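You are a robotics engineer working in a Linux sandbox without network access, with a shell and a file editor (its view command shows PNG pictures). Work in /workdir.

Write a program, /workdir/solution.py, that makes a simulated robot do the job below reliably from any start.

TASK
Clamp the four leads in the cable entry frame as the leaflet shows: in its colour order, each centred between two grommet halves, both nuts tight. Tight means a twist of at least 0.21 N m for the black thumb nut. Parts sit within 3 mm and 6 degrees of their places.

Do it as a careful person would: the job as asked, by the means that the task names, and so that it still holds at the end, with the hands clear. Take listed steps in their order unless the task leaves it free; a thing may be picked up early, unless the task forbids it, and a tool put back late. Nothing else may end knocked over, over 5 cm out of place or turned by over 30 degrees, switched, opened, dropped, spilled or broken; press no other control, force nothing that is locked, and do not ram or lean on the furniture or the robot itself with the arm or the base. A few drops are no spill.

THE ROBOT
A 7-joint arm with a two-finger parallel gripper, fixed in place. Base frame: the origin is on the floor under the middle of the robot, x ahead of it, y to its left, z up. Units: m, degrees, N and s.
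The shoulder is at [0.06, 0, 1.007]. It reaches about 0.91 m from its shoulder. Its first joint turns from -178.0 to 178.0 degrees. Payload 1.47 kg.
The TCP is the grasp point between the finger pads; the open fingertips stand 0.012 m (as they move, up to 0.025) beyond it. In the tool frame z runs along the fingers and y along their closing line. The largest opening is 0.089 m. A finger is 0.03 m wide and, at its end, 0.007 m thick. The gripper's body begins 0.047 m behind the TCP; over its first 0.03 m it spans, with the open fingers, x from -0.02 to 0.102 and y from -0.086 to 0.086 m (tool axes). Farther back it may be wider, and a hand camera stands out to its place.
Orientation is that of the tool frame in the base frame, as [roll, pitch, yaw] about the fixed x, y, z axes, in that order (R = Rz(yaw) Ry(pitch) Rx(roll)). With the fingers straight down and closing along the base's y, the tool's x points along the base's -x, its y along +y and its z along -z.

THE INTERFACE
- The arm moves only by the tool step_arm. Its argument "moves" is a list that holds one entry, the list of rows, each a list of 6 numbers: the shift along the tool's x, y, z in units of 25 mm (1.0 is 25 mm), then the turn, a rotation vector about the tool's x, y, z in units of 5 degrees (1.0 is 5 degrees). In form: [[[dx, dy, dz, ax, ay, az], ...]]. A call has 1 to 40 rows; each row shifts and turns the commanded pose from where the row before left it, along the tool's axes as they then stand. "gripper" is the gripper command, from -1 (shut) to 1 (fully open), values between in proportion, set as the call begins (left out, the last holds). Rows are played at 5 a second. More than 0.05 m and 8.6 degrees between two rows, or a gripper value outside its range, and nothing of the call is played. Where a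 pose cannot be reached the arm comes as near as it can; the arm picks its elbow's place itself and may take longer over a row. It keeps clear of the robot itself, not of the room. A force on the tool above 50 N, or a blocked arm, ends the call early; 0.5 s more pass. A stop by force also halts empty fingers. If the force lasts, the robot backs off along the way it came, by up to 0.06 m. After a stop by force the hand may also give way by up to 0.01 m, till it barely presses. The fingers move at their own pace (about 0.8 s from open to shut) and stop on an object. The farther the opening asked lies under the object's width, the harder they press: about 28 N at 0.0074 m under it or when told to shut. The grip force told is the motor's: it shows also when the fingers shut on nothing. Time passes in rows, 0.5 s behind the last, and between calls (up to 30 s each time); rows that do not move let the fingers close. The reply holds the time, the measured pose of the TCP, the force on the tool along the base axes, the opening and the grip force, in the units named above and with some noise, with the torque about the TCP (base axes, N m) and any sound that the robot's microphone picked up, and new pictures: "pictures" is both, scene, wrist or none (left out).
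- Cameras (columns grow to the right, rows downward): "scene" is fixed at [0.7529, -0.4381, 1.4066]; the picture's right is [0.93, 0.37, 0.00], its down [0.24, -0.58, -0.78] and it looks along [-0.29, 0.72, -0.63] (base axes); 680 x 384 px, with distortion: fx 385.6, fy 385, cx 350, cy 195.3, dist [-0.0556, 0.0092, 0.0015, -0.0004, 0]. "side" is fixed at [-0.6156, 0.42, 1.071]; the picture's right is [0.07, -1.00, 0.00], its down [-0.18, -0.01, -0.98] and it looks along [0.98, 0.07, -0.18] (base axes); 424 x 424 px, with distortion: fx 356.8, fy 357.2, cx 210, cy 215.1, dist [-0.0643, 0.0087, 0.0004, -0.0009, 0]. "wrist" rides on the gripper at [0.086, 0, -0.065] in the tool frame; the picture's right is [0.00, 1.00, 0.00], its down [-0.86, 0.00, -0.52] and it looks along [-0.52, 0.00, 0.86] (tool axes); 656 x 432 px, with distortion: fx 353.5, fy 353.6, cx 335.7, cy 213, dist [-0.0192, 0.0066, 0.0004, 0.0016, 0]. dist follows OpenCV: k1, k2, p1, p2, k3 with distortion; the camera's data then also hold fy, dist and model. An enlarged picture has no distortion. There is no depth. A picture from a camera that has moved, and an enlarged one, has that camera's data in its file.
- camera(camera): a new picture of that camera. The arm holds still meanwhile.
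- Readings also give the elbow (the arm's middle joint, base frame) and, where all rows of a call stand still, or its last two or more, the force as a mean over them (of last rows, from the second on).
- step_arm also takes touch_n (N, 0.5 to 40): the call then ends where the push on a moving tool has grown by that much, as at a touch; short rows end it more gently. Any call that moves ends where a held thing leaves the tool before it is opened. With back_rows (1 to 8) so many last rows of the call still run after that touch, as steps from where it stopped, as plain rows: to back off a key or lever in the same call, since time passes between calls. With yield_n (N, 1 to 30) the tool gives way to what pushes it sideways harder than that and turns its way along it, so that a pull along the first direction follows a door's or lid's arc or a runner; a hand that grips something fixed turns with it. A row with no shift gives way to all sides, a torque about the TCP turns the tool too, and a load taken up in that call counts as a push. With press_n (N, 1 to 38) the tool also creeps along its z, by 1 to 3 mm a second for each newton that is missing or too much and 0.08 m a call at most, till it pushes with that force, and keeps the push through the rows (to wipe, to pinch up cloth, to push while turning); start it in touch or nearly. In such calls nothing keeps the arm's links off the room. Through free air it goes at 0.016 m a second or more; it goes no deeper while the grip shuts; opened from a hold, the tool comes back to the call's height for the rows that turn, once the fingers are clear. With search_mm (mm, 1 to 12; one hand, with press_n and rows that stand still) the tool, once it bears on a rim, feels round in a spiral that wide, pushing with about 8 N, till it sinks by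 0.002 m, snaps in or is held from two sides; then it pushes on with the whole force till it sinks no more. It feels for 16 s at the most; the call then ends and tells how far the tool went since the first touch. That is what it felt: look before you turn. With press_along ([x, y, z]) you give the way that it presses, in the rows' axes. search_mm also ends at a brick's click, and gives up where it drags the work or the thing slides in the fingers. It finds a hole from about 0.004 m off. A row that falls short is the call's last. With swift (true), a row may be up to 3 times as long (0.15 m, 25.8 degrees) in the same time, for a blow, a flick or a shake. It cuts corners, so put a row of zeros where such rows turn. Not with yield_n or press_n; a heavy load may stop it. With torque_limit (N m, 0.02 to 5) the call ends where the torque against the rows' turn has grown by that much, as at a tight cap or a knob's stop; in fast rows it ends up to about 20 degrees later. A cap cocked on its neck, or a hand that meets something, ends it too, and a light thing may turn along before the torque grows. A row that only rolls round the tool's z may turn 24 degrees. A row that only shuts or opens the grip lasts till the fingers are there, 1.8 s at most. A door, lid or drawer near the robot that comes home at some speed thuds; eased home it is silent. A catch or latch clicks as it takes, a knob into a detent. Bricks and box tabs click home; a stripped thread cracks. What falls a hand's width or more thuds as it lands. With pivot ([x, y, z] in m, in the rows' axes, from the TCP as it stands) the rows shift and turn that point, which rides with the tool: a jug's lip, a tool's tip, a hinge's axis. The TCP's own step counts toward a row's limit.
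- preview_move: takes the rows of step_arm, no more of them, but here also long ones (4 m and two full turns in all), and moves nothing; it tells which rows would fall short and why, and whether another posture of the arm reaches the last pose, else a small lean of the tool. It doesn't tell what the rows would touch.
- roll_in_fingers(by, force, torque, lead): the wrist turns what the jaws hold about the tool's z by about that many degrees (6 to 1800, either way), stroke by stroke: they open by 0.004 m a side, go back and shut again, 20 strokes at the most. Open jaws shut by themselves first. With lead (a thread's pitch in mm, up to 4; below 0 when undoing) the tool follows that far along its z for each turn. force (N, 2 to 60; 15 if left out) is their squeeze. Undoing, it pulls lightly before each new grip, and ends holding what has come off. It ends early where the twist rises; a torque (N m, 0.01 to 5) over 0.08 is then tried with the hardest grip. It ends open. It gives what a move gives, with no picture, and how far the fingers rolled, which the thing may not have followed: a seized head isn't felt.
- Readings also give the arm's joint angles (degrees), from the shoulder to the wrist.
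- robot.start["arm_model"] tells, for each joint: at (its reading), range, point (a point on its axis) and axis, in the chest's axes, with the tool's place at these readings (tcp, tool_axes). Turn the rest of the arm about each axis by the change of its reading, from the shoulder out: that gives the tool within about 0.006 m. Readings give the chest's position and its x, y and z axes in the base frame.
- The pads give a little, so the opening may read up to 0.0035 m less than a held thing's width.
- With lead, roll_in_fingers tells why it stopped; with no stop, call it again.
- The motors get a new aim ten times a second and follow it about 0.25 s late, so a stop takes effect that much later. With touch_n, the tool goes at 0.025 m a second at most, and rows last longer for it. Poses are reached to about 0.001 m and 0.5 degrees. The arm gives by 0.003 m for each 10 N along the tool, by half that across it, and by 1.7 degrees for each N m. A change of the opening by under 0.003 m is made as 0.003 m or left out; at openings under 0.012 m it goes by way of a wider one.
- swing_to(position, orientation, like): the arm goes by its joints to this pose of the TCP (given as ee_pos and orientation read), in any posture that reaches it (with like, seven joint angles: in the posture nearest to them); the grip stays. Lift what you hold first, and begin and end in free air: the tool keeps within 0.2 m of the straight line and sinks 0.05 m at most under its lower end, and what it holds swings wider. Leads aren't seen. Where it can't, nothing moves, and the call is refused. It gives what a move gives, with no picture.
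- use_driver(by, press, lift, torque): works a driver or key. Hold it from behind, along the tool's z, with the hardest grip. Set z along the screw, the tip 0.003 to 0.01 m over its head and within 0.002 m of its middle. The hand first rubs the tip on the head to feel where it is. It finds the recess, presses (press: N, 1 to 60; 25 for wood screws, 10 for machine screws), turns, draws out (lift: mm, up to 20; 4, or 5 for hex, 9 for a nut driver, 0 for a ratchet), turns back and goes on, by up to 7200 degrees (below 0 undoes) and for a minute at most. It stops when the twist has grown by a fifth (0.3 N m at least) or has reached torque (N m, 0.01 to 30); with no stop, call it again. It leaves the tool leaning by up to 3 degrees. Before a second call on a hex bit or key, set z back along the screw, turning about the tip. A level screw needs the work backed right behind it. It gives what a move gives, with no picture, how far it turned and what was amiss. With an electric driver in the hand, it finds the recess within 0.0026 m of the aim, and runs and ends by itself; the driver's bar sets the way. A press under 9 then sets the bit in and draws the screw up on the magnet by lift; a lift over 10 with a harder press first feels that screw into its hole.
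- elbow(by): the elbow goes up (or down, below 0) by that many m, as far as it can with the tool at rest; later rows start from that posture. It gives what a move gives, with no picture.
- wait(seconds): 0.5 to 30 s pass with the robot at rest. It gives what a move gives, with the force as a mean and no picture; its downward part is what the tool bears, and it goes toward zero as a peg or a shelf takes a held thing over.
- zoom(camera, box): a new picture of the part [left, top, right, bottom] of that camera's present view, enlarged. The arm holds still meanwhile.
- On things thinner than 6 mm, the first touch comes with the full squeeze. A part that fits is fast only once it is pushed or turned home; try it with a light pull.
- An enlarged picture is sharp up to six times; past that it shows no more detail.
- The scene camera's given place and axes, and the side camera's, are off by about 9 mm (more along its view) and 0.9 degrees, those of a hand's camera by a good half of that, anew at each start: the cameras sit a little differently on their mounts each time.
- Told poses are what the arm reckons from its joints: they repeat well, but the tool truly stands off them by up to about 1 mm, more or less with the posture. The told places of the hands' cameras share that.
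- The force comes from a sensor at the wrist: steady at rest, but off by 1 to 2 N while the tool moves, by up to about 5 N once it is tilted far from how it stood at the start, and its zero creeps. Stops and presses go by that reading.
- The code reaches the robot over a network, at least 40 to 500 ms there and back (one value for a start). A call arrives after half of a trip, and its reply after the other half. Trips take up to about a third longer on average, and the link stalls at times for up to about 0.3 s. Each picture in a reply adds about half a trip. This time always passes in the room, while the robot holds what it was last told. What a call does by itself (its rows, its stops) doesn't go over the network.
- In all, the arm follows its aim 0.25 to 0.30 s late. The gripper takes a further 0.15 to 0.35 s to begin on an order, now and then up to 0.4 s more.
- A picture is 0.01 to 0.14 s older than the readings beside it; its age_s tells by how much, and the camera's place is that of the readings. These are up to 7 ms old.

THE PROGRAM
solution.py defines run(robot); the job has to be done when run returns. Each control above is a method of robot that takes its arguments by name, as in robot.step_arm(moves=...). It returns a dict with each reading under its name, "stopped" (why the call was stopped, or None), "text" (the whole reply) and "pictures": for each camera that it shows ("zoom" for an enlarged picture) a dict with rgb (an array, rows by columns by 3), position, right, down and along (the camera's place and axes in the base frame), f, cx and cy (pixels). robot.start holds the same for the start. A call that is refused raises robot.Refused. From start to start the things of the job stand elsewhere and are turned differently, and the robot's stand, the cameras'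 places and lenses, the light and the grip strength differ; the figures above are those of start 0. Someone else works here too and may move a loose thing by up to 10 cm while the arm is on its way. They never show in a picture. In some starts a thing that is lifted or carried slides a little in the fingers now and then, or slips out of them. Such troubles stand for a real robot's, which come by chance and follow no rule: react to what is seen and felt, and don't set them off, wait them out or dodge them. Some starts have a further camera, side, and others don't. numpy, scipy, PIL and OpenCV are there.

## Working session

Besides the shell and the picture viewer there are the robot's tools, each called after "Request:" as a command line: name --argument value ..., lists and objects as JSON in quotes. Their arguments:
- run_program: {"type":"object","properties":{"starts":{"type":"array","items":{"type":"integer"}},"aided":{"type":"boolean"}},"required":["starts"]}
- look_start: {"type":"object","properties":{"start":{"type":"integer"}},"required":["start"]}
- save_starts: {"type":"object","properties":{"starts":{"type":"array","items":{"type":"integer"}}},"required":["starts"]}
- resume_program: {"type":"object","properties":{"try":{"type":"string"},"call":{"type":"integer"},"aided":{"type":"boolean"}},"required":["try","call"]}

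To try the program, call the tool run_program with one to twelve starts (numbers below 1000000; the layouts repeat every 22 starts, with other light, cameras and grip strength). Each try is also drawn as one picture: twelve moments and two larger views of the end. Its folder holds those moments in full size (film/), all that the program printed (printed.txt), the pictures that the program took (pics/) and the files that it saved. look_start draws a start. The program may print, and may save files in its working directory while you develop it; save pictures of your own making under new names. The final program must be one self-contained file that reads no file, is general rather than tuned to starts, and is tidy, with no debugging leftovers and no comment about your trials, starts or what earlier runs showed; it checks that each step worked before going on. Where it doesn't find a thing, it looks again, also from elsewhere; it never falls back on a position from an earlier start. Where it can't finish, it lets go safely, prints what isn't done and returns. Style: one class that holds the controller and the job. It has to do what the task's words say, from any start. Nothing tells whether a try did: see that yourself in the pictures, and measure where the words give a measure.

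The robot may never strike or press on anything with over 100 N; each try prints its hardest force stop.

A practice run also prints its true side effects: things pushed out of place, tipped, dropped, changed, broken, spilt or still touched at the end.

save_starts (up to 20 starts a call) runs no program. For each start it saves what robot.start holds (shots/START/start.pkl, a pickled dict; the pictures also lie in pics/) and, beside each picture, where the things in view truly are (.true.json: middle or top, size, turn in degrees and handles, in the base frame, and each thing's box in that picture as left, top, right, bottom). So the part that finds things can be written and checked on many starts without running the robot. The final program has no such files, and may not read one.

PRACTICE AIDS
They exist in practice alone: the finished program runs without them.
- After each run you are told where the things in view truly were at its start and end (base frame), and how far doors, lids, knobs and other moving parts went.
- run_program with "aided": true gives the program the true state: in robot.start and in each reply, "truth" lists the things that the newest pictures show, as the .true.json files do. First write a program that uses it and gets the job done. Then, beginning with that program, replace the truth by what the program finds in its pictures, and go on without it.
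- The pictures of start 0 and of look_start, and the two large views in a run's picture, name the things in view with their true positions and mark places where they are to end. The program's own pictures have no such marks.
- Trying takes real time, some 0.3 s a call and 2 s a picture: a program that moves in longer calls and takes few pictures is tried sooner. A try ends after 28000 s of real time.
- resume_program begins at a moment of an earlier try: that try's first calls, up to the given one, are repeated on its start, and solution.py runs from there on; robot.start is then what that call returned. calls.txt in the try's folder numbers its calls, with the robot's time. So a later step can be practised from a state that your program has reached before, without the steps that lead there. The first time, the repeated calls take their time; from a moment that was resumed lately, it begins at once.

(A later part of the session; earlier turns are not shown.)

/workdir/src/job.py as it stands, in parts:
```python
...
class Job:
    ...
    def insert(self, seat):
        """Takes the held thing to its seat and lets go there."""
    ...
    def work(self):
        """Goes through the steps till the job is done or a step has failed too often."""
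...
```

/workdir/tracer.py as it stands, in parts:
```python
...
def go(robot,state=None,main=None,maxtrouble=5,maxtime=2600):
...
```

```bash
cd /workdir && sed -n 284,420p src/job.py
```

```text
            if not self.loose(name):
                self.survey(attempt)
        if not self.loose(name):
            raise RuntimeError(f"no {name} is to be seen")
        return self.loose(name)

    def look_around(self, place, attempt):
        """Looks for what has gone missing near a place."""
        middle = np.r_[place[:2], self.bench + 20 * MM]
        views = self.look_twice(middle[None], 0.2, attempt)
        self.take_in(views, middle, 0.17, SEARCH_ORDER, anyhow=True)

    def refit(self, views, thing):
        """Corrects a thing's pose by the views; tells whether they show it."""
        guesses = [body(thing), (thing.form, pose(thing.T[:3, 3], levelled(thing.T[:3, :3])))]
        seen = best_fit(views, thing.kind, guesses, covering(self.lying(but=thing), thing.name))
        if sure(seen):
            thing.T = seen.T
        return sure(seen)

    def inspect(self, thing, attempt):
        """Looks closely at a thing and its neighbours, and at the frame if that is among them."""
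        views = self.look_twice(carry(thing.T, thing.form.corners), 35 * MM, attempt)
        for other in self.lying(but=thing):
            if not other.seat and clearance(*body(thing), [body(other)], 30 * MM) < 30 * MM:
                if other.role == "frame":
                    self.see_frame(views, [body(thing)])
                elif other.role != "leaflet":
                    self.refit(views, other)
        if not self.refit(views, thing):
            self.forget(thing)
            self.look_around(thing.T[:3, 3], attempt + 1)
            raise RuntimeError(f"the {thing.name} is not where it was")

    def see_frame(self, views, covers):
        """Corrects the frame's pose by close views."""
        frame = self.the("frame")
        level = pose((*frame.T[:2, 3], self.bench), spin(Z, heading(frame.T[:3, 0])))
        fits = []
        for shift in (None, 0, 8, -8, 16, -16):
            T = level if shift is None else fit(views, frame.form, level @ pose(shift * MM * X),
                                                (6, 6, 0.02, 0.01, 0.01, 3), (6, 5, 4, 3, 2), covers)
            T = fit(views, frame.form, T, (3, 3, 1, 0.05, 0.05, 2), FINER, covers)
            fits.append((support(views, frame.form, T, covers)[1] - 0.02 * abs(T[2, 3] - self.bench) / MM, T))
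            quality, T = max(fits, key=lambda result: result[0])
            if shift is not None and quality > 0.45:
                break
        if quality < 0.33:
            raise RuntimeError("the frame is not where it was")
        self.set_frame(T)

    def find_frame(self, views):
        """Finds the frame in wide views, wherever it has got to."""
        frame = self.the("frame")
        seen = best_fit(views, frame.kind, [body(frame)], [])
        if not sure(seen):
            seen = next(iter(search(views, [frame.kind], [], self.bench, frame.T[:3, 3], 0.15)), None)
        if not seen:
            raise RuntimeError("the frame is not to be seen")
        self.set_frame(seen.T)

    def set_frame(self, T):
        """Notes the frame's pose, and with it that of all the parts on it."""
        frame = self.the("frame")
        frame.T, frame.form.riders = T, [(t.form, t.on_frame) for t in self.things if t.seat]
        for thing in self.things:
            if thing.seat:
                thing.T = T @ thing.on_frame

    def see_load(self, view):
        """Corrects how the held thing sits in the hand, where it may have slid."""
        (form, T), = self.load(view.tool)
        axes, fits = view.tool[:3, :3], []
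        for x, z in ((0, 0), (0, 4), (4, 0), (-4, 0), (0, 8)):
            U = fit([view], form, pose(axes @ (x, 0, z) * MM) @ T, (3, 0.5, 3, 1, 5, 1), (2, *FINER), axes=axes)
            fits.append((np.mean(support([view], form, U, blur=0.2)) - 0.003 * np.hypot(x, z), U))
        quality, T = max(fits, key=lambda result: result[0])
        if quality < 0.36:
            raise RuntimeError(f"the {self.held.thing.name} has shifted in the hand")
        self.held.pose = inverse(view.tool) @ T

    # ------------------------------------------------------------ planning

    def room(self, T, width, opening, bodies):
        """How much room the jaws have at T while they move between two gaps; None where the hand cannot be."""
        joints = posture(self.chain, T)
        if (joints is None or lowest([(wrist_shape(), T)]) < self.bench + 8 * MM
                or lowest([(jaws(width), T)]) < self.bench + MM
                or any(clearance(jaws(gap), T, bodies) < MM for gap in (opening, width, (width + opening) / 2))
                or clearance(wrist_shape(), T, bodies) < 8 * MM or arm_clearance(self.chain, joints, bodies) < 10 * MM):
            return None
        spare = clearance(jaws(opening), lifted(T, 4 * MM), bodies, 5 * MM)
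        return Record(cost=0.03 * abs(joints[6]) + 3 * (5 - spare / MM) + max(0, 50 - joints[3]))

    def pick_ways(self, thing, choices):
        """Those of the holds by which the thing can be picked up where it lies, roughly the best first."""
        others = self.bodies(but=thing)
        for hold in sorted(choices, key=lambda hold: hold.cost):
            T = lifted(thing.T @ hold.pose, 2.5 * MM * hold.pinch)
            for extra, cost in ((12 * MM, 0), (7 * MM, 10)):
                room = self.room(T, hold.width, hold.width + extra, others)
                if room:
                    yield Record(hold=hold, opening=hold.width + extra, cost=hold.cost + room.cost + cost)
                    break

    def ending(self, thing, grip, width, targets, lift):
        """The best of the target poses at which a thing can be let go with the tool at `grip` on it, or None."""
        others = self.bodies(but=thing)
        ends = [(target, lifted(target @ grip, lift)) for target in targets]
        for target, T in sorted(ends, key=lambda end: -end[1][:3, 0] @ (end[1][:3, 3] - self.chain.shoulder)):
            room = self.room(T, width, width + 6 * MM, others)
            if room:
                return Record(target=target, cost=room.cost)
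        return None

    def plan(self, thing, choices, targets, lift):
        """The best of the holds to take the thing to one of the target poses with, or None."""
        best = None
        for way in self.pick_ways(thing, choices):
            if best and way.hold.cost > best.cost - 12:
                break
            end = self.ending(thing, way.hold.pose, way.hold.width, targets, max(lift, 2.5 * MM * way.hold.pinch))
            if end and (not best or way.cost + end.cost < best.cost):
                best = Record(hold=way.hold, opening=way.opening, cost=way.cost + end.cost, target=end.target)
        return best

    def free_places(self, thing, attitudes):
        """For a few free spots of the bench, the poses in which the thing can lie there, turned from these axes."""
        others = self.bodies(but=thing)
        spots = np.array([self.chain.shoulder + spin(Z, self.facing + turn) @ (radius * X)
                          for radius in (0.38, 0.44, 0.5, 0.56, 0.62) for turn in range(-48, 49, 6)])
        spots[:, 2] = self.bench + 5 * MM
        space = np.min([distance(carry(inverse(T), spots), form.solids) for form, T in others]
                       + [[cv2.pointPolygonTest(self.outline, spot[:2], True) - 30 * MM for spot in spots]], axis=0)
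        worth = np.minimum(space, 0.11) - 0.05 * np.linalg.norm(spots - thing.T[:3, 3], axis=1)
        for spot in spots[np.argsort(-worth)[:4]]:
            poses = [pose(spot, spin(Z, yaw) @ R) for R in attitudes for yaw in range(0, 360, 30)]
```

```bash
cd /workdir && cat src/models.py src/hand.py src/plan.py
```

```text
# ---------------------------------------------------------------- the things (mm, in their own axes)

SLOTS = (-72, -24, 24, 72)
STUDS = (-101, 101)
RAIL_TOP, POST_TOP, STUD_TOP = 20.0, 56.0, 84.0
LEAFLET_LEAN = 60.5
SIDES = (-1, 1)


def frame_shape():
    """The label lies at negative x and y."""
    solids = [block((-125, -38, 0), (125, 38, 8.55), 2), block((-112, -17, 5), (112, 17, RAIL_TOP), 1)]
    solids += [block((x - 6, -10, 15), (x + 6, 10, POST_TOP), 2) for x in (-48, 0, 48)]
    for x in STUDS:
        solids += [block((x - 11, -10, 15), (x + 11, 10, POST_TOP), 2),
                   lathe([(4, POST_TOP - 1), (4, STUD_TOP - 2.3), (3, STUD_TOP)], (x, 0, 0))]
    return shape(solids, [drawn([(-97, -34, 8.8), (-47, -34, 8.8), (-47, -22, 8.8), (-97, -22, 8.8)], Z)])


def half_shape(groove):
    """The groove runs along y, on top; four ears embrace the frame's posts."""
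    ears = [block((a * 16.6, b * 10.6, -9), (a * 21.5, b * 17, 9), 0.6) for a in SIDES for b in SIDES]
    arc = np.linspace(0, np.pi, 13)
    lines = [drawn([(a * groove, -17, 9), (a * groove, 17, 9)], Z, False) for a in SIDES]
    lines += [drawn(np.c_[groove * np.cos(arc), np.full(13, b * 17), 9 - groove * np.sin(arc)], b * Y, False)
              for b in SIDES]
    return shape([block((-17.6, -17, -9), (17.6, 17, 9), 0.4)] + ears, lines,
                 cut=lambda p: np.hypot(p[:, 0], p[:, 2] - 9) < groove)


def lead_shape(r):
    """The lead runs along y: a cable of this radius with a ribbed boot and a plug at either end."""
    solids = [lathe([(r, -45), (r, 45)], axes=spin(X, 90), sides=24)]
    for end in SIDES:
        for profile in ([(0.15, 44), (0.7, 45.7), (0.1, 48)], [(0.2, 47.8), (1.5, 49.6), (1, 51.6)],
                        [(0.9, 51.4), (2.2, 55), (2.2, 71)], [(2.3, 70.5), (3, 71.5), (3, 81.2), (2.3, 82)],
                        [(1, 81), (1, 86)]):
            solids.append(lathe(np.add(profile, (r, 0)), axes=spin(X, 90 * end), sides=24))
    return shape(solids)


def tray_shape():
    solids = [block((-125, -62.5, 0), (125, 62.5, 5.5), 0.8)]
    solids += [block((x - 4, 13, 3), (x + 4, 56, 15), 1) for x in (-70, 70)]
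    for x in (-90, -35):
        solids += [lathe([(r, low), (r, high - 1), (r - 1, high)], (x, -32.5, 0), sides=18)
                   for r, low, high in ((6, 3, 15), (3, 14, 24))]
    return shape(solids)


def rack_shape():
    solids = [block((-100, -38, 0), (100, 38, 6), 0.8)]
    for y in (-34, 34):
        solids.append(block((-100, y - 4, 3), (100, y + 4, 18), 0.8))
        solids += [block((x + s * 7, y - 4.2, 15), (x + s * 12.5, y + 4.2, 28), 0.8)
                   for x in (-75, -25, 25, 75) for s in SIDES]
    return shape(solids)


def leaflet_shape():
    """The origin is the middle of the lower edge; the sheet leans back towards y."""
    lean = spin(X, LEAFLET_LEAN)
    rules = [[(x, 9, 0), (x, 270, 0)] for x in (-200, -67, 67, 200)]
    rules += [[(-200, y, 0), (200, y, 0)] for y in (9, 96, 184, 270)]
    board = solid(np.array(list(itertools.product((-210, 210), (0, 300), (-3, 0)))) @ lean.T)
    return shape([board], [drawn(np.array(rule) @ lean.T, lean[:, 2], False) for rule in rules], grain=6 * MM)


def bar_shape():
    holes = [drawn(circle(4.6, (x, 0, 6 * s)), s * Z) for x in STUDS for s in SIDES]
    return shape([block((-112, -15, -6), (112, 15, 6), 0.5)], holes)


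def washer_shape():
    return shape([lathe([(10.5, -1.25), (10.5, 1.25)])], [drawn(circle(4.3, (0, 0, 1.25 * s)), s * Z) for s in SIDES])


def nut_shape():
    """The origin is the middle of the knurled head; the hub is below it."""
    return shape([lathe([(14.5, -5), (14.5, 5)]), lathe([(8, -7.5), (8, -4)])],
                 [drawn(circle(4.35, (0, 0, 5)), Z), drawn(circle(4.35, (0, 0, -7.5)), -Z)])


# ---------------------------------------------------------------- the hand (mm, in the tool's axes)

OPEN = 89 * MM
CAMERA = pose((0.086, 0, -0.065), spin(Y, -31.15) @ np.column_stack([Y, -X, Z]))


def fingertip(gap):
    """How far the fingertips stand beyond the TCP at this opening."""
    return (np.sqrt(55 ** 2 - (gap / MM / 2 - 9) ** 2) - 29.75) * MM


def finger_shape(gap):
    """The pads and the ends of the fingers, exact enough to calibrate the camera on."""
    g, tip = gap / MM / 2, fingertip(gap) / MM
    solids = [plate((-15.9, s * (g + 2.05), tip - 45), (15.9, s * (g + 7.05), tip), 3.8) for s in SIDES]
    solids += [plate((-14.8, s * g, tip - 38.5), (14.8, s * (g + 2.04), tip - 1.25), 3.15) for s in SIDES]
    return shape(solids, cut=lambda p: (p[:, 2] < tip - 29) & (np.abs(p[:, 1]) > g + 0.5))


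@functools.cache
def jaw_shape(millimetres):
    """The room that the fingers and their links take up."""
    g, tip = millimetres / 2, fingertip(millimetres * MM) / MM
    solids = []
    for s in SIDES:
        solids += [plate((-16, s * g, tip - 42), (16, s * (g + 7), tip), 3.8),
                   block((-9, s * (g + 6), tip - 40), (9, s * (g + 13.5), tip - 12)),
                   solid([(a * x, s * y, z) for a in SIDES for x, z, ys in
                          ((14, tip - 29, (g + 5, g + 22)), (20, -47, (g, g + 42)), (20, -80, (5, g + 42))) for y in ys])]
    return shape(solids)


@functools.cache
def wrist_shape():
    """The room that the hand's body, its camera and the wrist take up."""
    return shape([block((-20, -45, -80), (20, 45, -47)), block((-42, -52, -175), (42, 52, -77), 8),
                  block((68, -24, -95), (106, 24, -45), 6), block((30, -20, -160), (95, 20, -85), 6),
                  block((-72, -22, -170), (-30, 22, -105), 4), lathe([(50, -340), (50, -160)], sides=12)], grain=8 * MM)


def jaws(gap):
    return jaw_shape(round(gap / MM))


# ---------------------------------------------------------------- holds and seats

LEANS = (0, 8, -8, 16, -16, 24, -24, 32, -32, 40, -40, 48, -48, 56, -56)


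def grips(thing):
    """Where the jaws can close on a thing, in its own axes and mm.

    Each grip is the closing axis, the middle of the grip, the depths to which the fingertips may bite (the best
    first), and whether the thing can be fitted from it."""
    if thing.role == "half":
        bites = (12, 7.5) if thing.T[2, 2] > -0.5 else (7.5, 12)
        return [(s * axis, (0, 0, 0), bites, axis is Y) for axis in (Y, X, Z) for s in SIDES]
    if thing.role == "lead":
        bites = thing.form.high[0] / MM + np.array([6, 4])
        return [(s * X, (0, y, 0), bites, abs(y) > 50 and s * y < 0) for y in (60, -60, 0) for s in SIDES]
    if thing.role == "bar":
        return [(s * axis, (x, 0, 0), (9, 6), axis is Y and 25 < -s * x < 45)
                for x in (28, -28, 40, -40, 0, 14, -14, 55, -55, 70, -70) for axis in (Y, Z) for s in SIDES]
    around = [spin(Z, a) for a in range(0, 360, 15)]
    return [(R @ Y, R @ X * aside, (6, 4, 2.5) if thing.role == "washer" else (9, 7), True)
            for R in around for aside in (0, 7, -7)]


def holds(thing, corners=(1,)):
    """The poses of the tool against the thing in which it may be picked up.

    A leaning finger takes the thing near its lower corner (1), in its middle (0) or near its upper corner (-1)."""
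    R = thing.T[:3, :3]
    for closing, middle, bites, fits in grips(thing):
        if abs(R[2] @ closing) > 0.4:
            continue
        up = max((s * a for a in (X, Y, Z) for s in SIDES if abs(a @ closing) < 1e-6), key=lambda a: R[2] @ a)
        width = np.ptp(thing.form.corners @ closing)
        off_middle = 0.2 * abs(middle[0]) if thing.role in ("bar", "lead") else 5 * np.linalg.norm(middle)
        fingers = jaws(width).solids[0].corners
        for lean, corner in itertools.product(LEANS, corners):
            along = spin(closing, lean) @ -up
            axes = np.column_stack([np.cross(closing, along), closing, along])
            anchor = np.array([-corner * np.clip(lean / 2, -9, 9) * MM, 0, fingertip(width)])
            G = pose(np.multiply(middle, MM) - axes @ anchor, axes)
            slack = (thing.form.corners @ up).max() - (carry(G, fingers) @ up).min()
            for rank, bite in enumerate(np.add(bites, (1 - corner) * 9 * abs(np.sin(np.radians(lean))))):
                cost = abs(lean) + angle(R @ along, -Z) + 12 * rank + off_middle + 30 * abs(R[2] @ closing)
                yield Record(pose=pose((slack - bite * MM) * up) @ G, width=width, fits=fits, cost=cost,
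                             pinch=bite < 3)


def seats(order):
    """The leaflet's steps: what goes where on the frame.

    A part has to go in straight from `entry` above its seat. It is aimed `press` deeper than where it is let go,
    which is `lift` above its seat, and stops at a push of `touch` N."""
    def seat(name, x, z, entry, touch, press=0.0, lift=0.0, turn=LEVEL):
        return Record(name=name, pose=pose((x * MM, 0, z * MM)) @ turn, entry=entry * MM, touch=touch,
                      press=press * MM, lift=lift * MM)

    lanes = list(zip(SLOTS, order))
    return ([seat(half, x, RAIL_TOP + 9, POST_TOP - RAIL_TOP, 9, press=1.5) for x, (_, half) in lanes]
            + [seat(lead, x, RAIL_TOP + 18, 8, 3) for x, (lead, _) in lanes]
            + [seat(half, x, POST_TOP - 9, 18, 9, press=1.5, turn=OVER) for x, (_, half) in lanes]
            + [seat("bar", 0, POST_TOP + 6, STUD_TOP - POST_TOP, 4)]
            + [seat("washer", x, POST_TOP + 13.25, STUD_TOP - POST_TOP - 12, 3, lift=6) for x in STUDS]
            + [seat("nut", x, POST_TOP + 21.3, STUD_TOP - POST_TOP - 13.5, 5, press=2, lift=8.3) for x in STUDS])


def rests_on(upper, lower):
    """Whether a part at one seat is in the way of the other seat."""
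    x, _, z = upper.pose[:3, 3] - lower.pose[:3, 3]
    return z > MM and (abs(x) < MM or "bar" in (upper.name, lower.name))


def alike(role, T):
    """The poses that look the same as T for a thing of this role."""
    return [T @ turned(Z, a) for a in range(0, 360, 15 if role in ("washer", "nut") else 180)]


def lined_up(role, T, target):
    """The pose that looks the same as the target and is the least turn away from T."""
    if role in ("washer", "nut", "lead"):
        axis = Y if role == "lead" else Z
        own, wanted = T[:3, :3] @ axis, target[:3, :3] @ axis
        if role != "nut" and own @ wanted < 0:
            wanted = -wanted
        return pose(target[:3, 3], spin(np.cross(own, wanted), angle(own, wanted)) @ T[:3, :3])
    return min(alike(role, target), key=lambda U: apart(T, U)[1])


def levelled(R):
    """The axes turned the least way till one of them is upright."""
    up = max((s * axis for axis in R.T for s in SIDES), key=lambda axis: axis[2])
    return spin(np.cross(up, Z), angle(up, Z)) @ R


def turnings(thing, seat):
    """The axes with which a thing may be put down to get nearer to the way up that its seat asks, the best first."""
    R = levelled(thing.T[:3, :3])
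    top = R[:, 2] * np.sign(seat.pose[2, 2])
    if thing.role in ("lead", "washer") or top[2] > 0.5 or thing.role == "bar" and top[2] < -0.5:
        return [[R]]
    if top[2] < -0.5:
        return [[spin(R[:, 1], 90 * s) @ R for s in SIDES]]
    tops = [top, -top] if thing.role == "bar" else [top]
    return [[spin(np.cross(top, Z), degrees) @ R for top in tops] for degrees in (90, 70, 50, 38)]


def sits(thing, seat, frame, slack=1):
    """Whether a thing lies at its seat; a nut may stand as high over it as where it is let go."""
    miss = offset(lined_up(thing.role, thing.T, frame @ seat.pose), thing.T)
    near, straight = 2 * MM * slack, (8 if thing.role in ("washer", "nut") else 4) * slack
    return (np.linalg.norm(miss[:2]) < near and -near < miss[2] < near + seat.lift * (thing.role == "nut")
            and np.degrees(np.linalg.norm(miss[3:])) < straight)


def lowest(bodies):
    return min(carry(T, form.corners)[:, 2].min() for form, T in bodies)


def arm_clearance(chain, joints, bodies):
    """The least distance from the forearm and the wrist to the bodies."""
    points = forward(chain, joints)[1]
    line = np.linspace(points[3], points[5], 8)
    return min((distance(carry(inverse(T), line), form.solids).min() for form, T in bodies), default=1) - 60 * MM


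def way_in(T):
    """The direction, as near to straight up as the jaws allow, in which the open hand leaves the pose."""
    return unit(Z - T[2, 1] * T[:3, 1])


def backed(T, by):
    return pose(by * way_in(T)) @ T


def lifted(T, by):
    return pose(by * Z) @ T
```

```bash
cd /workdir && cat >> tracer.py <<'E'
def loose(j,st):
    """a main that leaves the nuts loose"""
    Job.tighten=lambda j,n:None
    j.work()
E
cat > solution.py <<'E'
import sys; sys.path.insert(0,'/workdir')
import tracer
def run(robot):
    tracer.go(robot,main=tracer.loose,maxtrouble=5)
E
python -c "import tracer"; cat src/vision.py
```

```text
# ---------------------------------------------------------------- seeing

# Each tint's log ratios of red and of blue to green and its log brightness, all against the bench's,
# then their spreads.
TINTS = {
    "bench": (0.0, 0.0, -0.1, 0.035, 0.07, 0.45),
    "grey": (-0.09, 0.2, -0.3, 0.04, 0.06, 0.5),
    "paper": (-0.02, 0.17, 0.15, 0.04, 0.06, 0.3),
    "slate": (-0.22, 0.38, -0.6, 0.07, 0.09, 0.5),
    "blue": (-0.8, 1.0, -0.9, 0.3, 0.3, 0.5),
    "black": (-0.02, 0.15, -1.8, 0.12, 0.18, 0.35),
    "brass": (0.22, -0.85, -0.6, 0.1, 0.3, 0.45),
    "yellow": (0.15, -1.2, -0.2, 0.1, 0.3, 0.45),
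    "orange": (0.75, -0.6, -0.3, 0.2, 0.3, 0.45),
    "green": (-1.2, -0.55, -0.8, 0.4, 0.25, 0.5),
}


def make_view(picture, position, mount, gap):
    """A picture of the wrist camera, taken with the TCP at this position."""
    axes = Rotation.from_matrix(np.column_stack([picture[k] for k in ("right", "down", "along")])).as_matrix()
    tool = pose(position, axes @ CAMERA[:3, :3].T)
    rgb = np.asarray(picture["rgb"], np.float32)
    return Record(rgb=rgb, image=cv2.GaussianBlur(16 * np.sqrt(rgb + 4), (0, 0), 0.7), tool=tool, pose=tool @ mount,
                  f=picture["f"], centre=np.array([picture["cx"], picture["cy"]]) - 0.5, gap=gap,
                  covers=[(jaws(gap), tool)])


def hue_and_light(rgb):
    logs = np.log(cv2.GaussianBlur(rgb, (0, 0), 0.7) + 6)
    return logs[..., ::2] - logs[..., 1:2], logs.mean(2)


def bench_hue(pictures):
    """The commonest pale warm hue."""
    hues = np.vstack([hue[light > 4] for hue, light in (hue_and_light(rgb[::3, ::3]) for rgb in pictures)])
    counts, red, blue = np.histogram2d(*hues.T, bins=60, range=((-0.1, 0.3), (-0.6, -0.08)))
    i, j = np.unravel_index(cv2.GaussianBlur(counts, (0, 0), 2).argmax(), counts.shape)
    return np.array([red[i:i + 2].mean(), blue[j:j + 2].mean()], np.float32)


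def add_tints(view, bench):
    """Gives the view, for each tint, a map of how likely each pixel is to have it."""
    hue, light = hue_and_light(view.rgb)
    hue = hue - bench
    plain = np.linalg.norm(hue, axis=2) < 0.07
    plain &= light > np.percentile(light, 90) - 0.8
    light = light - (np.median(light[plain]) if plain.mean() > 0.02 else np.percentile(light, 90))
    features = np.dstack([hue, light])
    odds = {name: (1 + np.sum(((features - np.float32(t[:3])) / np.float32(t[3:])) ** 2, 2) / 6) ** -4.5
            / float(np.prod(t[3:])) ** 0.5 for name, t in TINTS.items()}
    total = sum(odds.values()) + 0.002
    view.tints = {name: odds[name] / total for name in odds}
    view.tints["grey"] = view.tints["paper"] = view.tints["white"] = view.tints["grey"] + view.tints["paper"]
    view.tints["brass"] = view.tints["yellow"] = view.tints["brass"] + view.tints["yellow"]
    return view


def silhouette(view, bodies, grow=0):
    """The pixels that the bodies take up, and those within `grow` pixels of them."""
    mask = np.zeros(view.image.shape[:2], np.uint8)
    for form, T in bodies:
        for s in form.solids:
            pixels = np.clip(project(view, carry(T, s.corners)), -4000, 4000)
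            hull = cv2.convexHull(np.round(8 * pixels).astype(np.int32))
            cv2.fillConvexPoly(mask, hull, 1, shift=3)
            if grow:
                cv2.polylines(mask, [hull], True, 1, 2 * int(grow), shift=3)
    return mask > 0


def scale(view, T):
    """Pixels for each mm at the place of T."""
    return view.f * MM / np.linalg.norm(T[:3, 3] - view.pose[:3, 3])


def fit(views, form, T, spread, blurs, covers=(), axes=np.eye(3), slack=0.5 * MM):
    """The pose near T at which the shape's edges lie best on those in the views.

    `spread` tells how far off T may be (mm and degrees, along `axes`). `blurs` (mm) narrow the choice of
    edges round by round. Each of several views may stand off its told place a little."""
    basis = np.kron(np.eye(2), axes)
    prior = basis @ np.diag(np.r_[np.multiply(spread[:3], MM), np.radians(spread[3:])] ** -2.0) @ basis.T
    firmness = (slack if len(views) > 1 else 1e-6) ** -2
    shifts, guess = np.zeros((len(views), 3)), T
    for blur in blurs:
        H, g, terms = prior.copy(), prior @ offset(T, guess), []
        for view, shift in zip(views, shifts):
            U = pose(shift) @ T
            pixels = max(blur * scale(view, T), 1.0)
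            marks = edge_points(view, form, U, covers, max(3.0, min(pixels, 8.0)))
            gap, sure = match(view, marks, pixels)
            J = pixel_rates(view, marks, U[:3, 3])
            weighted = J.T * sure / (1 + pixels ** 2 / 2)
            A, b = weighted @ J, weighted @ gap * 1.3
            K, c = np.linalg.inv(A[:3, :3] + firmness * np.eye(3)), b[:3] - firmness * shift
            H += A - A[:, :3] @ K @ A[:3]
            g += b - A[:, :3] @ K @ c
            terms.append((K, c, A[:3]))
        step = np.linalg.solve(H, g)
        for shift, (K, c, A) in zip(shifts, terms):
            shift += K @ (c - A @ step)
        T = nudged(T, step)
    return T


def support(views, form, T, covers=(), blur=0.4):
    """The share of the shape's edges that the views bear out: of all, and of those that face the worst way."""
    sure, rates = [], []
    for view in views:
        marks = edge_points(view, form, T, covers, 3.0)
        sure.append(match(view, marks, max(blur * scale(view, T), 1.0))[1])
        rates.append(unit(pixel_rates(view, marks, T[:3, 3])[:, :3])[:, :2])
    sure, rates = np.concatenate(sure), np.vstack(rates)
    worst = np.linalg.eigvals(np.linalg.solve(rates.T @ rates + 3 * np.eye(2), rates.T * sure @ rates)).real.min()
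    return sure.sum() / (len(sure) + 5), worst


def fill(views, form, T, tint, covers=()):
    """How much of what shows of the shape has the tint, less how much of the strip around it has."""
    totals = np.zeros((2, 2))
    for view in views:
        others, eye = [*covers, *view.covers, *riders(form, T)], view.pose[:3, 3]
        within = np.argwhere(silhouette(view, [(form, T)]))
        stride = 1 + len(within) // 400
        sights = unit(rays(view, within[::stride, ::-1]))
        shown = within[::stride][depths(eye, sights, [(form, T)]) < depths(eye, sights, others, 0.3 * MM)]
        strip = silhouette(view, [(form, T)], 2 + 3 * scale(view, T)) & ~silhouette(view, [(form, T), *others], 1)
        totals += [(stride * view.tints[tint][tuple(shown.T)].sum(), stride * len(shown)),
                   (view.tints[tint][strip].sum(), strip.sum())]
    share = totals[:, 0] / (totals[:, 1] + 10)
    return share[0] - 0.7 * share[1]


def plan_view(views, tints, low, size, cell, z, covers):
    """Maps of the tints on the level z, from the corner `low` on, without what the bodies cover."""
    level = np.array([[cell, 0, low[0]], [0, cell, low[1]], [0, 0, z]])
    sums = np.zeros((size[1], size[0], len(tints) + 1), np.float32)
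    for view in views:
        K = np.array([[view.f, 0, view.centre[0]], [0, view.f, view.centre[1]], [0, 0, 1]])
        to_picture = K @ view.pose[:3, :3].T @ (level - np.outer(view.pose[:3, 3], Z))
        rows, columns = np.indices(view.image.shape[:2], np.float32)
        steep = np.maximum(-unit(rays(view, np.dstack([columns, rows])[::8, ::8]))[..., 2], 0) ** 8
        weight = cv2.resize(steep.astype(np.float32), view.image.shape[1::-1]) * ~silhouette(view, view.covers, 2)
        free = ~silhouette(view, covers, 1)
        layers = np.dstack([view.tints[t] * weight * free for t in tints] + [weight * (0.02 + 0.98 * free)])
        sums += cv2.warpPerspective(layers.astype(np.float32), to_picture, size,
                                    flags=cv2.INTER_LINEAR | cv2.WARP_INVERSE_MAP)
    return {t: sums[..., i] / (sums[..., -1] + 1e-4) for i, t in enumerate(tints)}


def sightings(views, sort, z, middle, reach, covers, most):
    """The poses on the level z, within reach of the middle, at which the marks of a kind show best."""
    marks, headings, cell = sort.marks, sort.headings, sort.cell
    margin = max(np.linalg.norm(points, axis=1).max() for _, _, points in marks) * MM + 2 * cell
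    low, n = middle[:2] - reach - margin, int(2 * (reach + margin) / cell) + 2
    maps = plan_view(views, list({tint: 0 for tint, _, _ in marks}), low, (n, n), cell, z, covers)
    rows, columns = np.nonzero(cv2.dilate(maps[marks[0][0]], np.ones((5, 5), np.uint8)) > 0.4)
    places = low + cell * np.c_[columns, rows]
    near = np.linalg.norm(places - middle[:2], axis=1) < reach
    places, index = places[near], (rows * n + columns)[near]
    scores = np.zeros((len(index), len(headings)), np.float32)
    for k, yaw in enumerate(headings):
        for tint, weight, points in marks:
            steps = np.round(points @ spin(Z, yaw)[:2, :2].T * MM / cell).astype(int) @ [1, n]
            scores[:, k] += weight * maps[tint].ravel()[index[:, None] + steps].mean(1)
    found, best = [], scores.max(1, initial=0)
    while len(found) < most and best.max(initial=0) > 0.25:
        i = best.argmax()
        found.append((best[i], pose((*places[i], z), spin(Z, headings[scores[i].argmax()]))))
        best[np.linalg.norm(places - places[i], axis=1) < max(18 * MM, margin / 3)] = 0
    return found


def patch(x, y, step=6.0):
    """Points that fill the box between these pairs of bounds."""
    return np.array(list(itertools.product(*(np.linspace(*b, 2 + int((b[1] - b[0]) / step)) for b in (x, y)))))


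def border(x, y, step=8.0):
    points = patch((-x, x), (-y, y), step)
    return points[(np.abs(points) > [x - 0.1, y - 0.1]).any(1)]


def ring(radius):
    return circle(radius, (0, 0, 0), 14)[:, :2]


def calibrate(views):
    """The camera's true place on the hand, from pictures of the open fingers, and how well they bear it out."""
    form = finger_shape(views[0].gap)
    fixed = [Record(**{**vars(view), "pose": CAMERA, "covers": []}) for view in views]
    results = []
    for guess in itertools.product((0,), (-6, 0, 6), (-12, 0, 12)):
        T = pose(CAMERA[:3, :3] @ guess * MM)
        for spread, blurs in (((8, 8, 8, 0.01, 0.01, 0.01), (5, 5, 4, 3, 2, 1.5)),
                              ((2, 2, 2, 1, 1, 1), (1, 1, 0.7, 0.5, 0.4, 0.3, 0.2, 0.2, 0.1, 0.1, 0.1))):
            T = fit(fixed, form, T, spread, blurs, slack=1e-6)
        results.append((inverse(T) @ CAMERA, support(fixed, form, T, blur=0.15)[0]))
    return max(results, key=lambda result: result[1])


# ---------------------------------------------------------------- finding things

LEAD_COLOURS = ("orange", "yellow", "green", "white")
HIGH_LEVELS = np.array([24, 36, 48, 60, 72]) * MM
LEVEL, OVER, ACROSS = np.eye(4), turned(X, 180), turned(Z, 90)


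def kind(name, forms, tint, count, marks, headings, cell, levels, rests, spread, tumbles=()):
    """How to know a kind of thing.

    Its `marks` are sought at these headings, on a map with cells of this size, at these levels (mm) above the
    bench. `rests` are the ways it mostly lies and `tumbles` the other ways, each against the pattern's pose."""
    return Record(name=name, role=name.split()[-1], forms=forms, tint=tint, count=count,
                  marks=[(tint, *m) if len(m) == 2 else m for m in marks], headings=headings, cell=cell * MM,
                  levels=np.multiply(levels, MM), rests=rests, spread=spread, tumbles=tumbles)


def catalogue():
    def lowered(mm, T=LEVEL):
        return pose((0, 0, -mm * MM)) @ T

    both_ways = [LEVEL, turned(Z, 180)]
    flat, loose = (6, 6, 0.3, 0.05, 0.05, 4), (6, 6, 8, 10, 10, 10)
    kinds = [
        kind("leaflet", [leaflet_shape()], "paper", 1,
             [(1, patch((-200, 200), (4, 40), 20)), (-1, patch((-200, 200), (-14, -8), 20)),
              (-0.5, np.array([(-226, 2), (226, 2), (-235, 8), (235, 8)]))],
             range(0, 360, 3), 6, [3], [pose((x * MM, y * MM, 0)) for x in (-12, 0, 12) for y in (-8, 0, 8)],
             (15, 15, 0.3, 0.2, 0.05, 4)),
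        kind("frame", [frame_shape()], "grey", 1,
             [(1, patch((-118, 118), (-32, 32), 16)), (-0.7, border(134, 48, 16)),
              ("yellow", 0.5, patch((-90, -54), (-30, -26), 12))], range(0, 360, 4), 4, [9], [lowered(9)], flat),
        kind("tray", [tray_shape()], "slate", 1, [(1, patch((-118, 118), (-56, 56), 16)), (-0.7, border(133, 70, 16))],
             range(0, 180, 4), 4, [5], [lowered(5, T) for T in both_ways], flat),
        kind("rack", [rack_shape()], "slate", 1, [(1.4, patch((-95, 95), (-33, 33), 10)), (-0.7, border(108, 47, 12))],
             range(0, 180, 4), 4, [10], [lowered(10)], flat),
        kind("bar", [bar_shape()], "grey", 1, [(1, patch((-106, 106), (-9, 9), 9)), (-0.8, border(121, 23, 12))],
             range(0, 180, 3), 3, [14], [LEVEL], loose, [turned(X, 90)]),
        kind("washer", [washer_shape()], "brass", 2, [(1, ring(7)), (-1, ring(16))], [0], 1.5, [10], [LEVEL],
             (5, 5, 6, 15, 15, 1), [turned(X, 35)]),
        kind("nut", [nut_shape()], "black", 2, [(1, np.vstack([ring(7), ring(12)])), (-1, ring(22))], [0], 2, [13],
             [LEVEL], (5, 5, 6, 12, 12, 1), [OVER, turned(X, 90), turned(X, 25)]),
    ]
    for colour, groove in (("blue", 8.2), ("black", 5.6)):
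        kinds.append(kind(colour + " half", [half_shape(groove)], colour, 4,
                          [(1, patch((-17, 17), (-14, 14))), (-0.8, border(28, 24))], range(0, 180, 10), 2, [9],
                          [LEVEL, OVER, ACROSS, ACROSS @ OVER], (5, 5, 4, 6, 6, 12),
                          [lowered(-8, turned(X, 90)), lowered(-12, turned(Y, 90))]))
    forms = [lead_shape(7.5), lead_shape(5)]
    boots = np.vstack([patch((50 * s, 66 * s)[::s], (-3, 3)) for s in SIDES])
    for colour in LEAD_COLOURS:
        kinds.append(kind(colour + " lead", forms, colour, 1,
                          [(0.7, patch((-38, 38), (-2, 2))), ("black", 0.5, boots), (-0.6, patch((-30, 30), (-15, 15), 31))],
                          range(0, 180, 4), 2, [11, 24], [ACROSS], loose, [ACROSS @ turned(X, 18 * s) for s in SIDES]))
    return {sort.name: sort for sort in kinds}


def body(thing):
    return thing.form, thing.T


def seeing(views, form, T, most=4):
    """The views that show the shape best."""
    points = carry(T, form.points[::max(1, len(form.points) // 40)])
    worth = []
    for view in views:
        eye = view.pose[:3, 3]
        seen = inside(view, project(view, points), 3) & ~hidden(points, eye, view.covers, 0)
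        worth.append(seen.mean() ** 2 * scale(view, T) * max(unit(eye - T[:3, 3])[2], 0) if seen.mean() > 0.2 else 0)
    return [views[i] for i in np.argsort(worth)[::-1][:most] if worth[i] > 0.15 * max(worth)]


def grade(views, sort, form, T, covers):
    """How well the views bear out a thing at this pose: above 1 it is surely there."""
    tinted = Record(solids=form.solids[:1], riders=[]) if sort.role == "lead" else form
    return support(views, form, T, covers)[0] + fill(views, tinted, T, sort.tint, covers)


def nearby(bodies, form, T, margin=40 * MM):
    return [(f, U) for f, U in bodies if np.linalg.norm(U[:3, 3] - T[:3, 3]) < f.radius + form.radius + margin]


def shows_groove(views, T):
    """Whether the upper face of a grommet half is shaded by its groove rather than plain."""
    x, y = np.meshgrid(np.arange(-13, 14), np.arange(-12, 13, 2), indexing="ij")
    points = carry(T, np.dstack([x, y, np.full(x.shape, 9 * np.sign(T[2, 2]))]) * MM)
    ripples = []
    for view in views:
        pixels = project(view, points)
        if inside(view, pixels).all() and not hidden(points.reshape(-1, 3), view.pose[:3, 3], view.covers, 0).any():
            shade = np.median(sample(view.image, pixels).mean(2), axis=1)
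            ripples.append(np.std(shade - np.polyval(np.polyfit(x[:, 0], shade, 1), x[:, 0])))
    return np.median(ripples) > 2.5 if ripples else T[2, 2] > 0


def upright(role, T):
    """The same pose of a symmetric thing, described with its z as far up as its symmetry allows."""
    if role == "lead":
        return T @ turned(Y, np.degrees(np.arctan2(T[2, 0], T[2, 2])))
    if role in ("bar", "washer") and T[2, 2] < 0:
        T = T @ OVER
    if role in ("washer", "nut"):
        return T @ turned(Z, heading(T[2, :2]))
    return T


def best_fit(views, sort, guesses, covers):
    """The thing of this kind that fits the views best, from guesses (shape, pose)."""
    views, covers = seeing(views, *guesses[0]), nearby(covers, *guesses[0])
    grades = [0]
    size = np.clip(guesses[0][0].radius / (60 * MM), 1, 2)
    for blurs, spare, keep in ((size * np.array([3, 3, 2, 1.5, 1]), guesses[:1], 4),
                               ((1.5, 1, 0.7, 0.5, 0.4, 0.3, 0.3, 0.2), [], 1)):
        if views:
            guesses = spare + [(form, fit(views, form, T, sort.spread, blurs, covers)) for form, T in guesses]
            grades = [grade(views, sort, form, T, covers) for form, T in guesses]
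            guesses = [guesses[i] for i in np.argsort(grades)[::-1][:keep]]
    form, T = guesses[0]
    if sort.role == "half" and abs(T[2, 2]) > 0.8 and shows_groove(views, T) != (T[2, 2] > 0):
        T = fit(views, form, T @ OVER, sort.spread, (0.5, 0.3, 0.2), covers)
    return Record(kind=sort, name=sort.name, role=sort.role, form=form, T=upright(sort.role, T), grade=max(grades), seat=None)


def covering(things, name):
    """The bodies that may hide a thing of this name; the tray and the rack only lie under others."""
    return [body(t) for t in things if t.role not in ("tray", "rack") or name in ("tray", "rack")]


def sure(thing):
    return thing.grade > (0.9 if thing.role in ("tray", "rack") else 1.15)


def search(views, kinds, things, bench, middle, reach, anyhow=False):
    """The missing things of these kinds that the views show within reach of the middle.

    With `anyhow` they may also have tumbled, or lie on top of others."""
    found, new = [], []
    for sort in kinds:
        covers, wanted = covering(things, sort.name), missing(things, sort)
        masks = [body(t) for t in things if t.kind.tint == sort.tint or t.role == "lead"] if anyhow else covers
        if wanted:
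            levels = [*sort.levels, *(HIGH_LEVELS if anyhow and sort.tumbles else ())]
            rests = [*sort.rests, *(sort.tumbles if anyhow else ())]
            seen = sorted((s for z in levels for s in sightings(views, sort, bench + z, middle, reach, masks, wanted + 3)),
                          key=lambda s: -s[0])[:wanted + 3]
            found += [best_fit(views, sort, [(form, T @ rest) for form in sort.forms for rest in rests], covers)
                      for strength, T in seen if strength > 0.6 * seen[0][0]]
    for thing in sorted(filter(sure, found), key=lambda t: -t.grade):
        if missing(things + new, thing.kind) and not any(same_place(thing, other) for other in things + new):
            new.append(thing)
    return new


def missing(things, sort):
    return sort.count - sum(t.kind is sort for t in things)


def same_place(thing, other):
    """Whether two sightings cannot both be true."""
    if "tray" in (thing.role, other.role) or "rack" in (thing.role, other.role):
        return False
    return np.linalg.norm(thing.T[:3, 3] - other.T[:3, 3]) < 8 * MM or clearance(*body(thing), [body(other)]) < -4 * MM


def fixed_view(picture):
    """A picture of a camera in the room, good for rough places only."""
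    rgb = np.asarray(picture["rgb"], np.float32)
    return Record(rgb=rgb, image=rgb, f=picture["f"], centre=np.array([picture["cx"], picture["cy"]]),
                  pose=pose(picture["position"], np.column_stack([picture[k] for k in ("right", "down", "along")])))


def bench_heading(views, shoulder, level):
    """The direction from the shoulder to the pale warm top that the views show on about this level."""
    places = patch((-0.85, 0.85), (-0.85, 0.85), 0.02)
    places = places[np.linalg.norm(places, axis=1) < 0.85]
    top = np.zeros(len(places), bool)
    for view in views:
        pixels = project(view, np.c_[places + shoulder[:2], np.full(len(places), level)])
        red, green, blue = sample(view.rgb, pixels).T
        top |= inside(view, pixels) & (red > 70) & (abs(green / 0.91 - red) < 0.12 * red) & (abs(blue - 0.68 * red) < 0.19 * red)
    return heading(places[top].sum(0))


def bench_level(views, middle, levels):
    """The one of the levels on which the views agree best about where the bench is bare."""
    places = patch((-0.6, 0.6), (-0.6, 0.6), 0.008) + middle[:2]
    layers = [np.dstack([view.tints["bench"], ~silhouette(view, view.covers, 3)]) for view in views]

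    def discord(z):
        pixels = [project(view, np.c_[places, np.full(len(places), z)]) for view in views]
        bare, seen = np.array([sample(layer, p) * inside(view, p)[:, None]
                               for view, layer, p in zip(views, layers, pixels)]).T
        mean = np.sum(seen * bare, 1, keepdims=True) / (seen.sum(1, keepdims=True) + 1e-6)
        return np.average((bare - mean) ** 2, weights=seen)

    return min(levels, key=discord)


def bench_outline(views, level, middle):
    """The corners of the bench's top."""
    low, cell = middle[:2] - 0.8, 0.008
    bare = plan_view(views, ["bench"], low, (200, 200), cell, level, [])["bench"] > 0.5
    bare = cv2.morphologyEx(bare.astype(np.uint8), cv2.MORPH_OPEN, np.ones((3, 3), np.uint8))
    contours = cv2.findContours(bare, cv2.RETR_EXTERNAL, cv2.CHAIN_APPROX_SIMPLE)[0]
    return np.float32(low + cell * cv2.convexHull(max(contours, key=cv2.contourArea))[:, 0])


def colour_order(view, leaflet):
    """The leads' colours in the leaflet's view from above, from the end with the label on; None if unclear."""
    def share(tint, points):
        points = np.c_[points, np.zeros(len(points))] * MM
        return sample(view.tints[tint], project(view, carry(leaflet @ turned(X, LEAFLET_LEAN), points))[None]).mean()

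    readings = []
    for middle, way in itertools.product(patch((130, 140), (42, 52), 1.0), SIDES):
        label = share("yellow", middle + way * np.array([(-36, -11), (-34, -11), (-23, -11), (-21, -11)]))
        lanes = [{colour: share(colour, middle + way * np.array([(0.4 * x, y) for y in (10, 12, 14)]))
                  for colour in LEAD_COLOURS} for x in SLOTS]
        order = max(itertools.permutations(LEAD_COLOURS), key=lambda o: sum(lane[c] for lane, c in zip(lanes, o)))
        readings.append((min(label, *(lane[colour] for lane, colour in zip(lanes, order))), order))
    clarity, order = max(readings)
    return order if clarity > 0.5 else None
```

Request:
run_program --starts '[2,6]'

```text
start 2: the program ran to its end; ended at 1140 s after 766 calls; force stops 0; side effects: none; picture: runs/033_start2/film.png
truly, at the start (base frame, m): 
truly, at the end (base frame, m): cable entry frame middle [0.493, 0.3, 0.782], turned 68.0 degrees; orange sample lead middle [0.466, 0.233, 0.777], turned -112.0 degrees; blue grommet half middle [0.466, 0.233, 0.769], turned -112.0 degrees; blue grommet half middle [0.502, 0.322, 0.787], turned 68.0 degrees; yellow sample lead middle [0.482, 0.278, 0.777], turned -112.0 degrees; black grommet half middle [0.484, 0.277, 0.769], turned 68.0 degrees; black grommet half middle [0.52, 0.366, 0.787], turned 68.0 degrees; green sample lead middle [0.502, 0.322, 0.777], turned -112.0 degrees; blue grommet half middle [0.502, 0.322, 0.769], turned -112.0 degrees; blue grommet half middle [0.466, 0.233, 0.787], turned 68.0 degrees; white sample lead middle [0.518, 0.367, 0.777], turned -112.0 degrees; black grommet half middle [0.52, 0.366, 0.769], turned -112.0 degrees; black grommet half middle [0.484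, 0.278, 0.787], turned 68.0 degrees; clamp bar middle [0.493, 0.3, 0.802], turned -112.0 degrees; brass washer middle [0.455, 0.206, 0.81], turned -180.0 degrees; brass washer middle [0.531, 0.394, 0.81], turned 150.0 degrees
Done.
fitted 17 tight 3 calls 766 t 1139.8 real 1041 cpu 77 troubles 1

start 6: the program ran to its end; ended at 1047 s after 667 calls; force stops 0; side effects: none; picture: runs/033_start6/film.png
truly, at the start (base frame, m): cable entry frame middle [0.327, 0.493, 0.782], turned 68.0 degrees; orange sample lead middle [0.131, 0.605, 0.765], turned -45.0 degrees; blue grommet half middle [0.236, 0.324, 0.749], turned 174.0 degrees; blue grommet half middle [0.588, 0.11, 0.749], turned -57.0 degrees; yellow sample lead middle [0.166, 0.569, 0.763], turned -45.0 degrees; black grommet half middle [0.42, 0.144, 0.749], turned -24.0 degrees; black grommet half middle [0.484, 0.021, 0.749], turned -77.0 degrees; green sample lead middle [0.058, 0.779, 0.751], turned -40.0 degrees; blue grommet half middle [0.68, 0.029, 0.749], turned -176.0 degrees; blue grommet half middle [0.441, 0.338, 0.749], turned -67.0 degrees; white sample lead middle [0.095, 0.64, 0.763], turned -45.0 degrees; black grommet half middle [0.569, -0.055, 0.749], turned 100.0 degrees; black grommet half middle [0.307, 0.221, 0.749], turned -71.0 degrees; clamp bar middle [0.537, 0.358, 0.756], turned -46.0 degrees; brass washer middle [0.507, 0.281, 0.756], turned -137.0 degrees; brass washer middle [0.548, 0.263, 0.747], turned -141.0 degrees
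truly, at the end (base frame, m): cable entry frame middle [0.327, 0.493, 0.782], turned 68.0 degrees; orange sample lead middle [0.299, 0.427, 0.777], turned -112.0 degrees; blue grommet half middle [0.3, 0.426, 0.769], turned -112.0 degrees; blue grommet half middle [0.336, 0.516, 0.787], turned 68.0 degrees; yellow sample lead middle [0.317, 0.471, 0.777], turned -112.0 degrees; black grommet half middle [0.318, 0.471, 0.769], turned -112.0 degrees; black grommet half middle [0.353, 0.56, 0.787], turned 69.0 degrees; green sample lead middle [0.336, 0.515, 0.777], turned -112.0 degrees; blue grommet half middle [0.336, 0.515, 0.769], turned -112.0 degrees; blue grommet half middle [0.3, 0.426, 0.787], turned 68.0 degrees; white sample lead middle [0.352, 0.561, 0.777], turned -110.0 degrees; black grommet half middle [0.353, 0.56, 0.769], turned 70.0 degrees; black grommet half middle [0.318, 0.471, 0.787], turned 68.0 degrees; clamp bar middle [0.327, 0.492, 0.802], turned -111.0 degrees; brass washer middle [0.29, 0.399, 0.81], turned -34.0 degrees; brass washer middle [0.435, 0.538, 0.741], turned -170.0 degrees
ABORT
fitted 14 tight 0 calls 667 t 1046.8 real 947 cpu 143 troubles 5
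```

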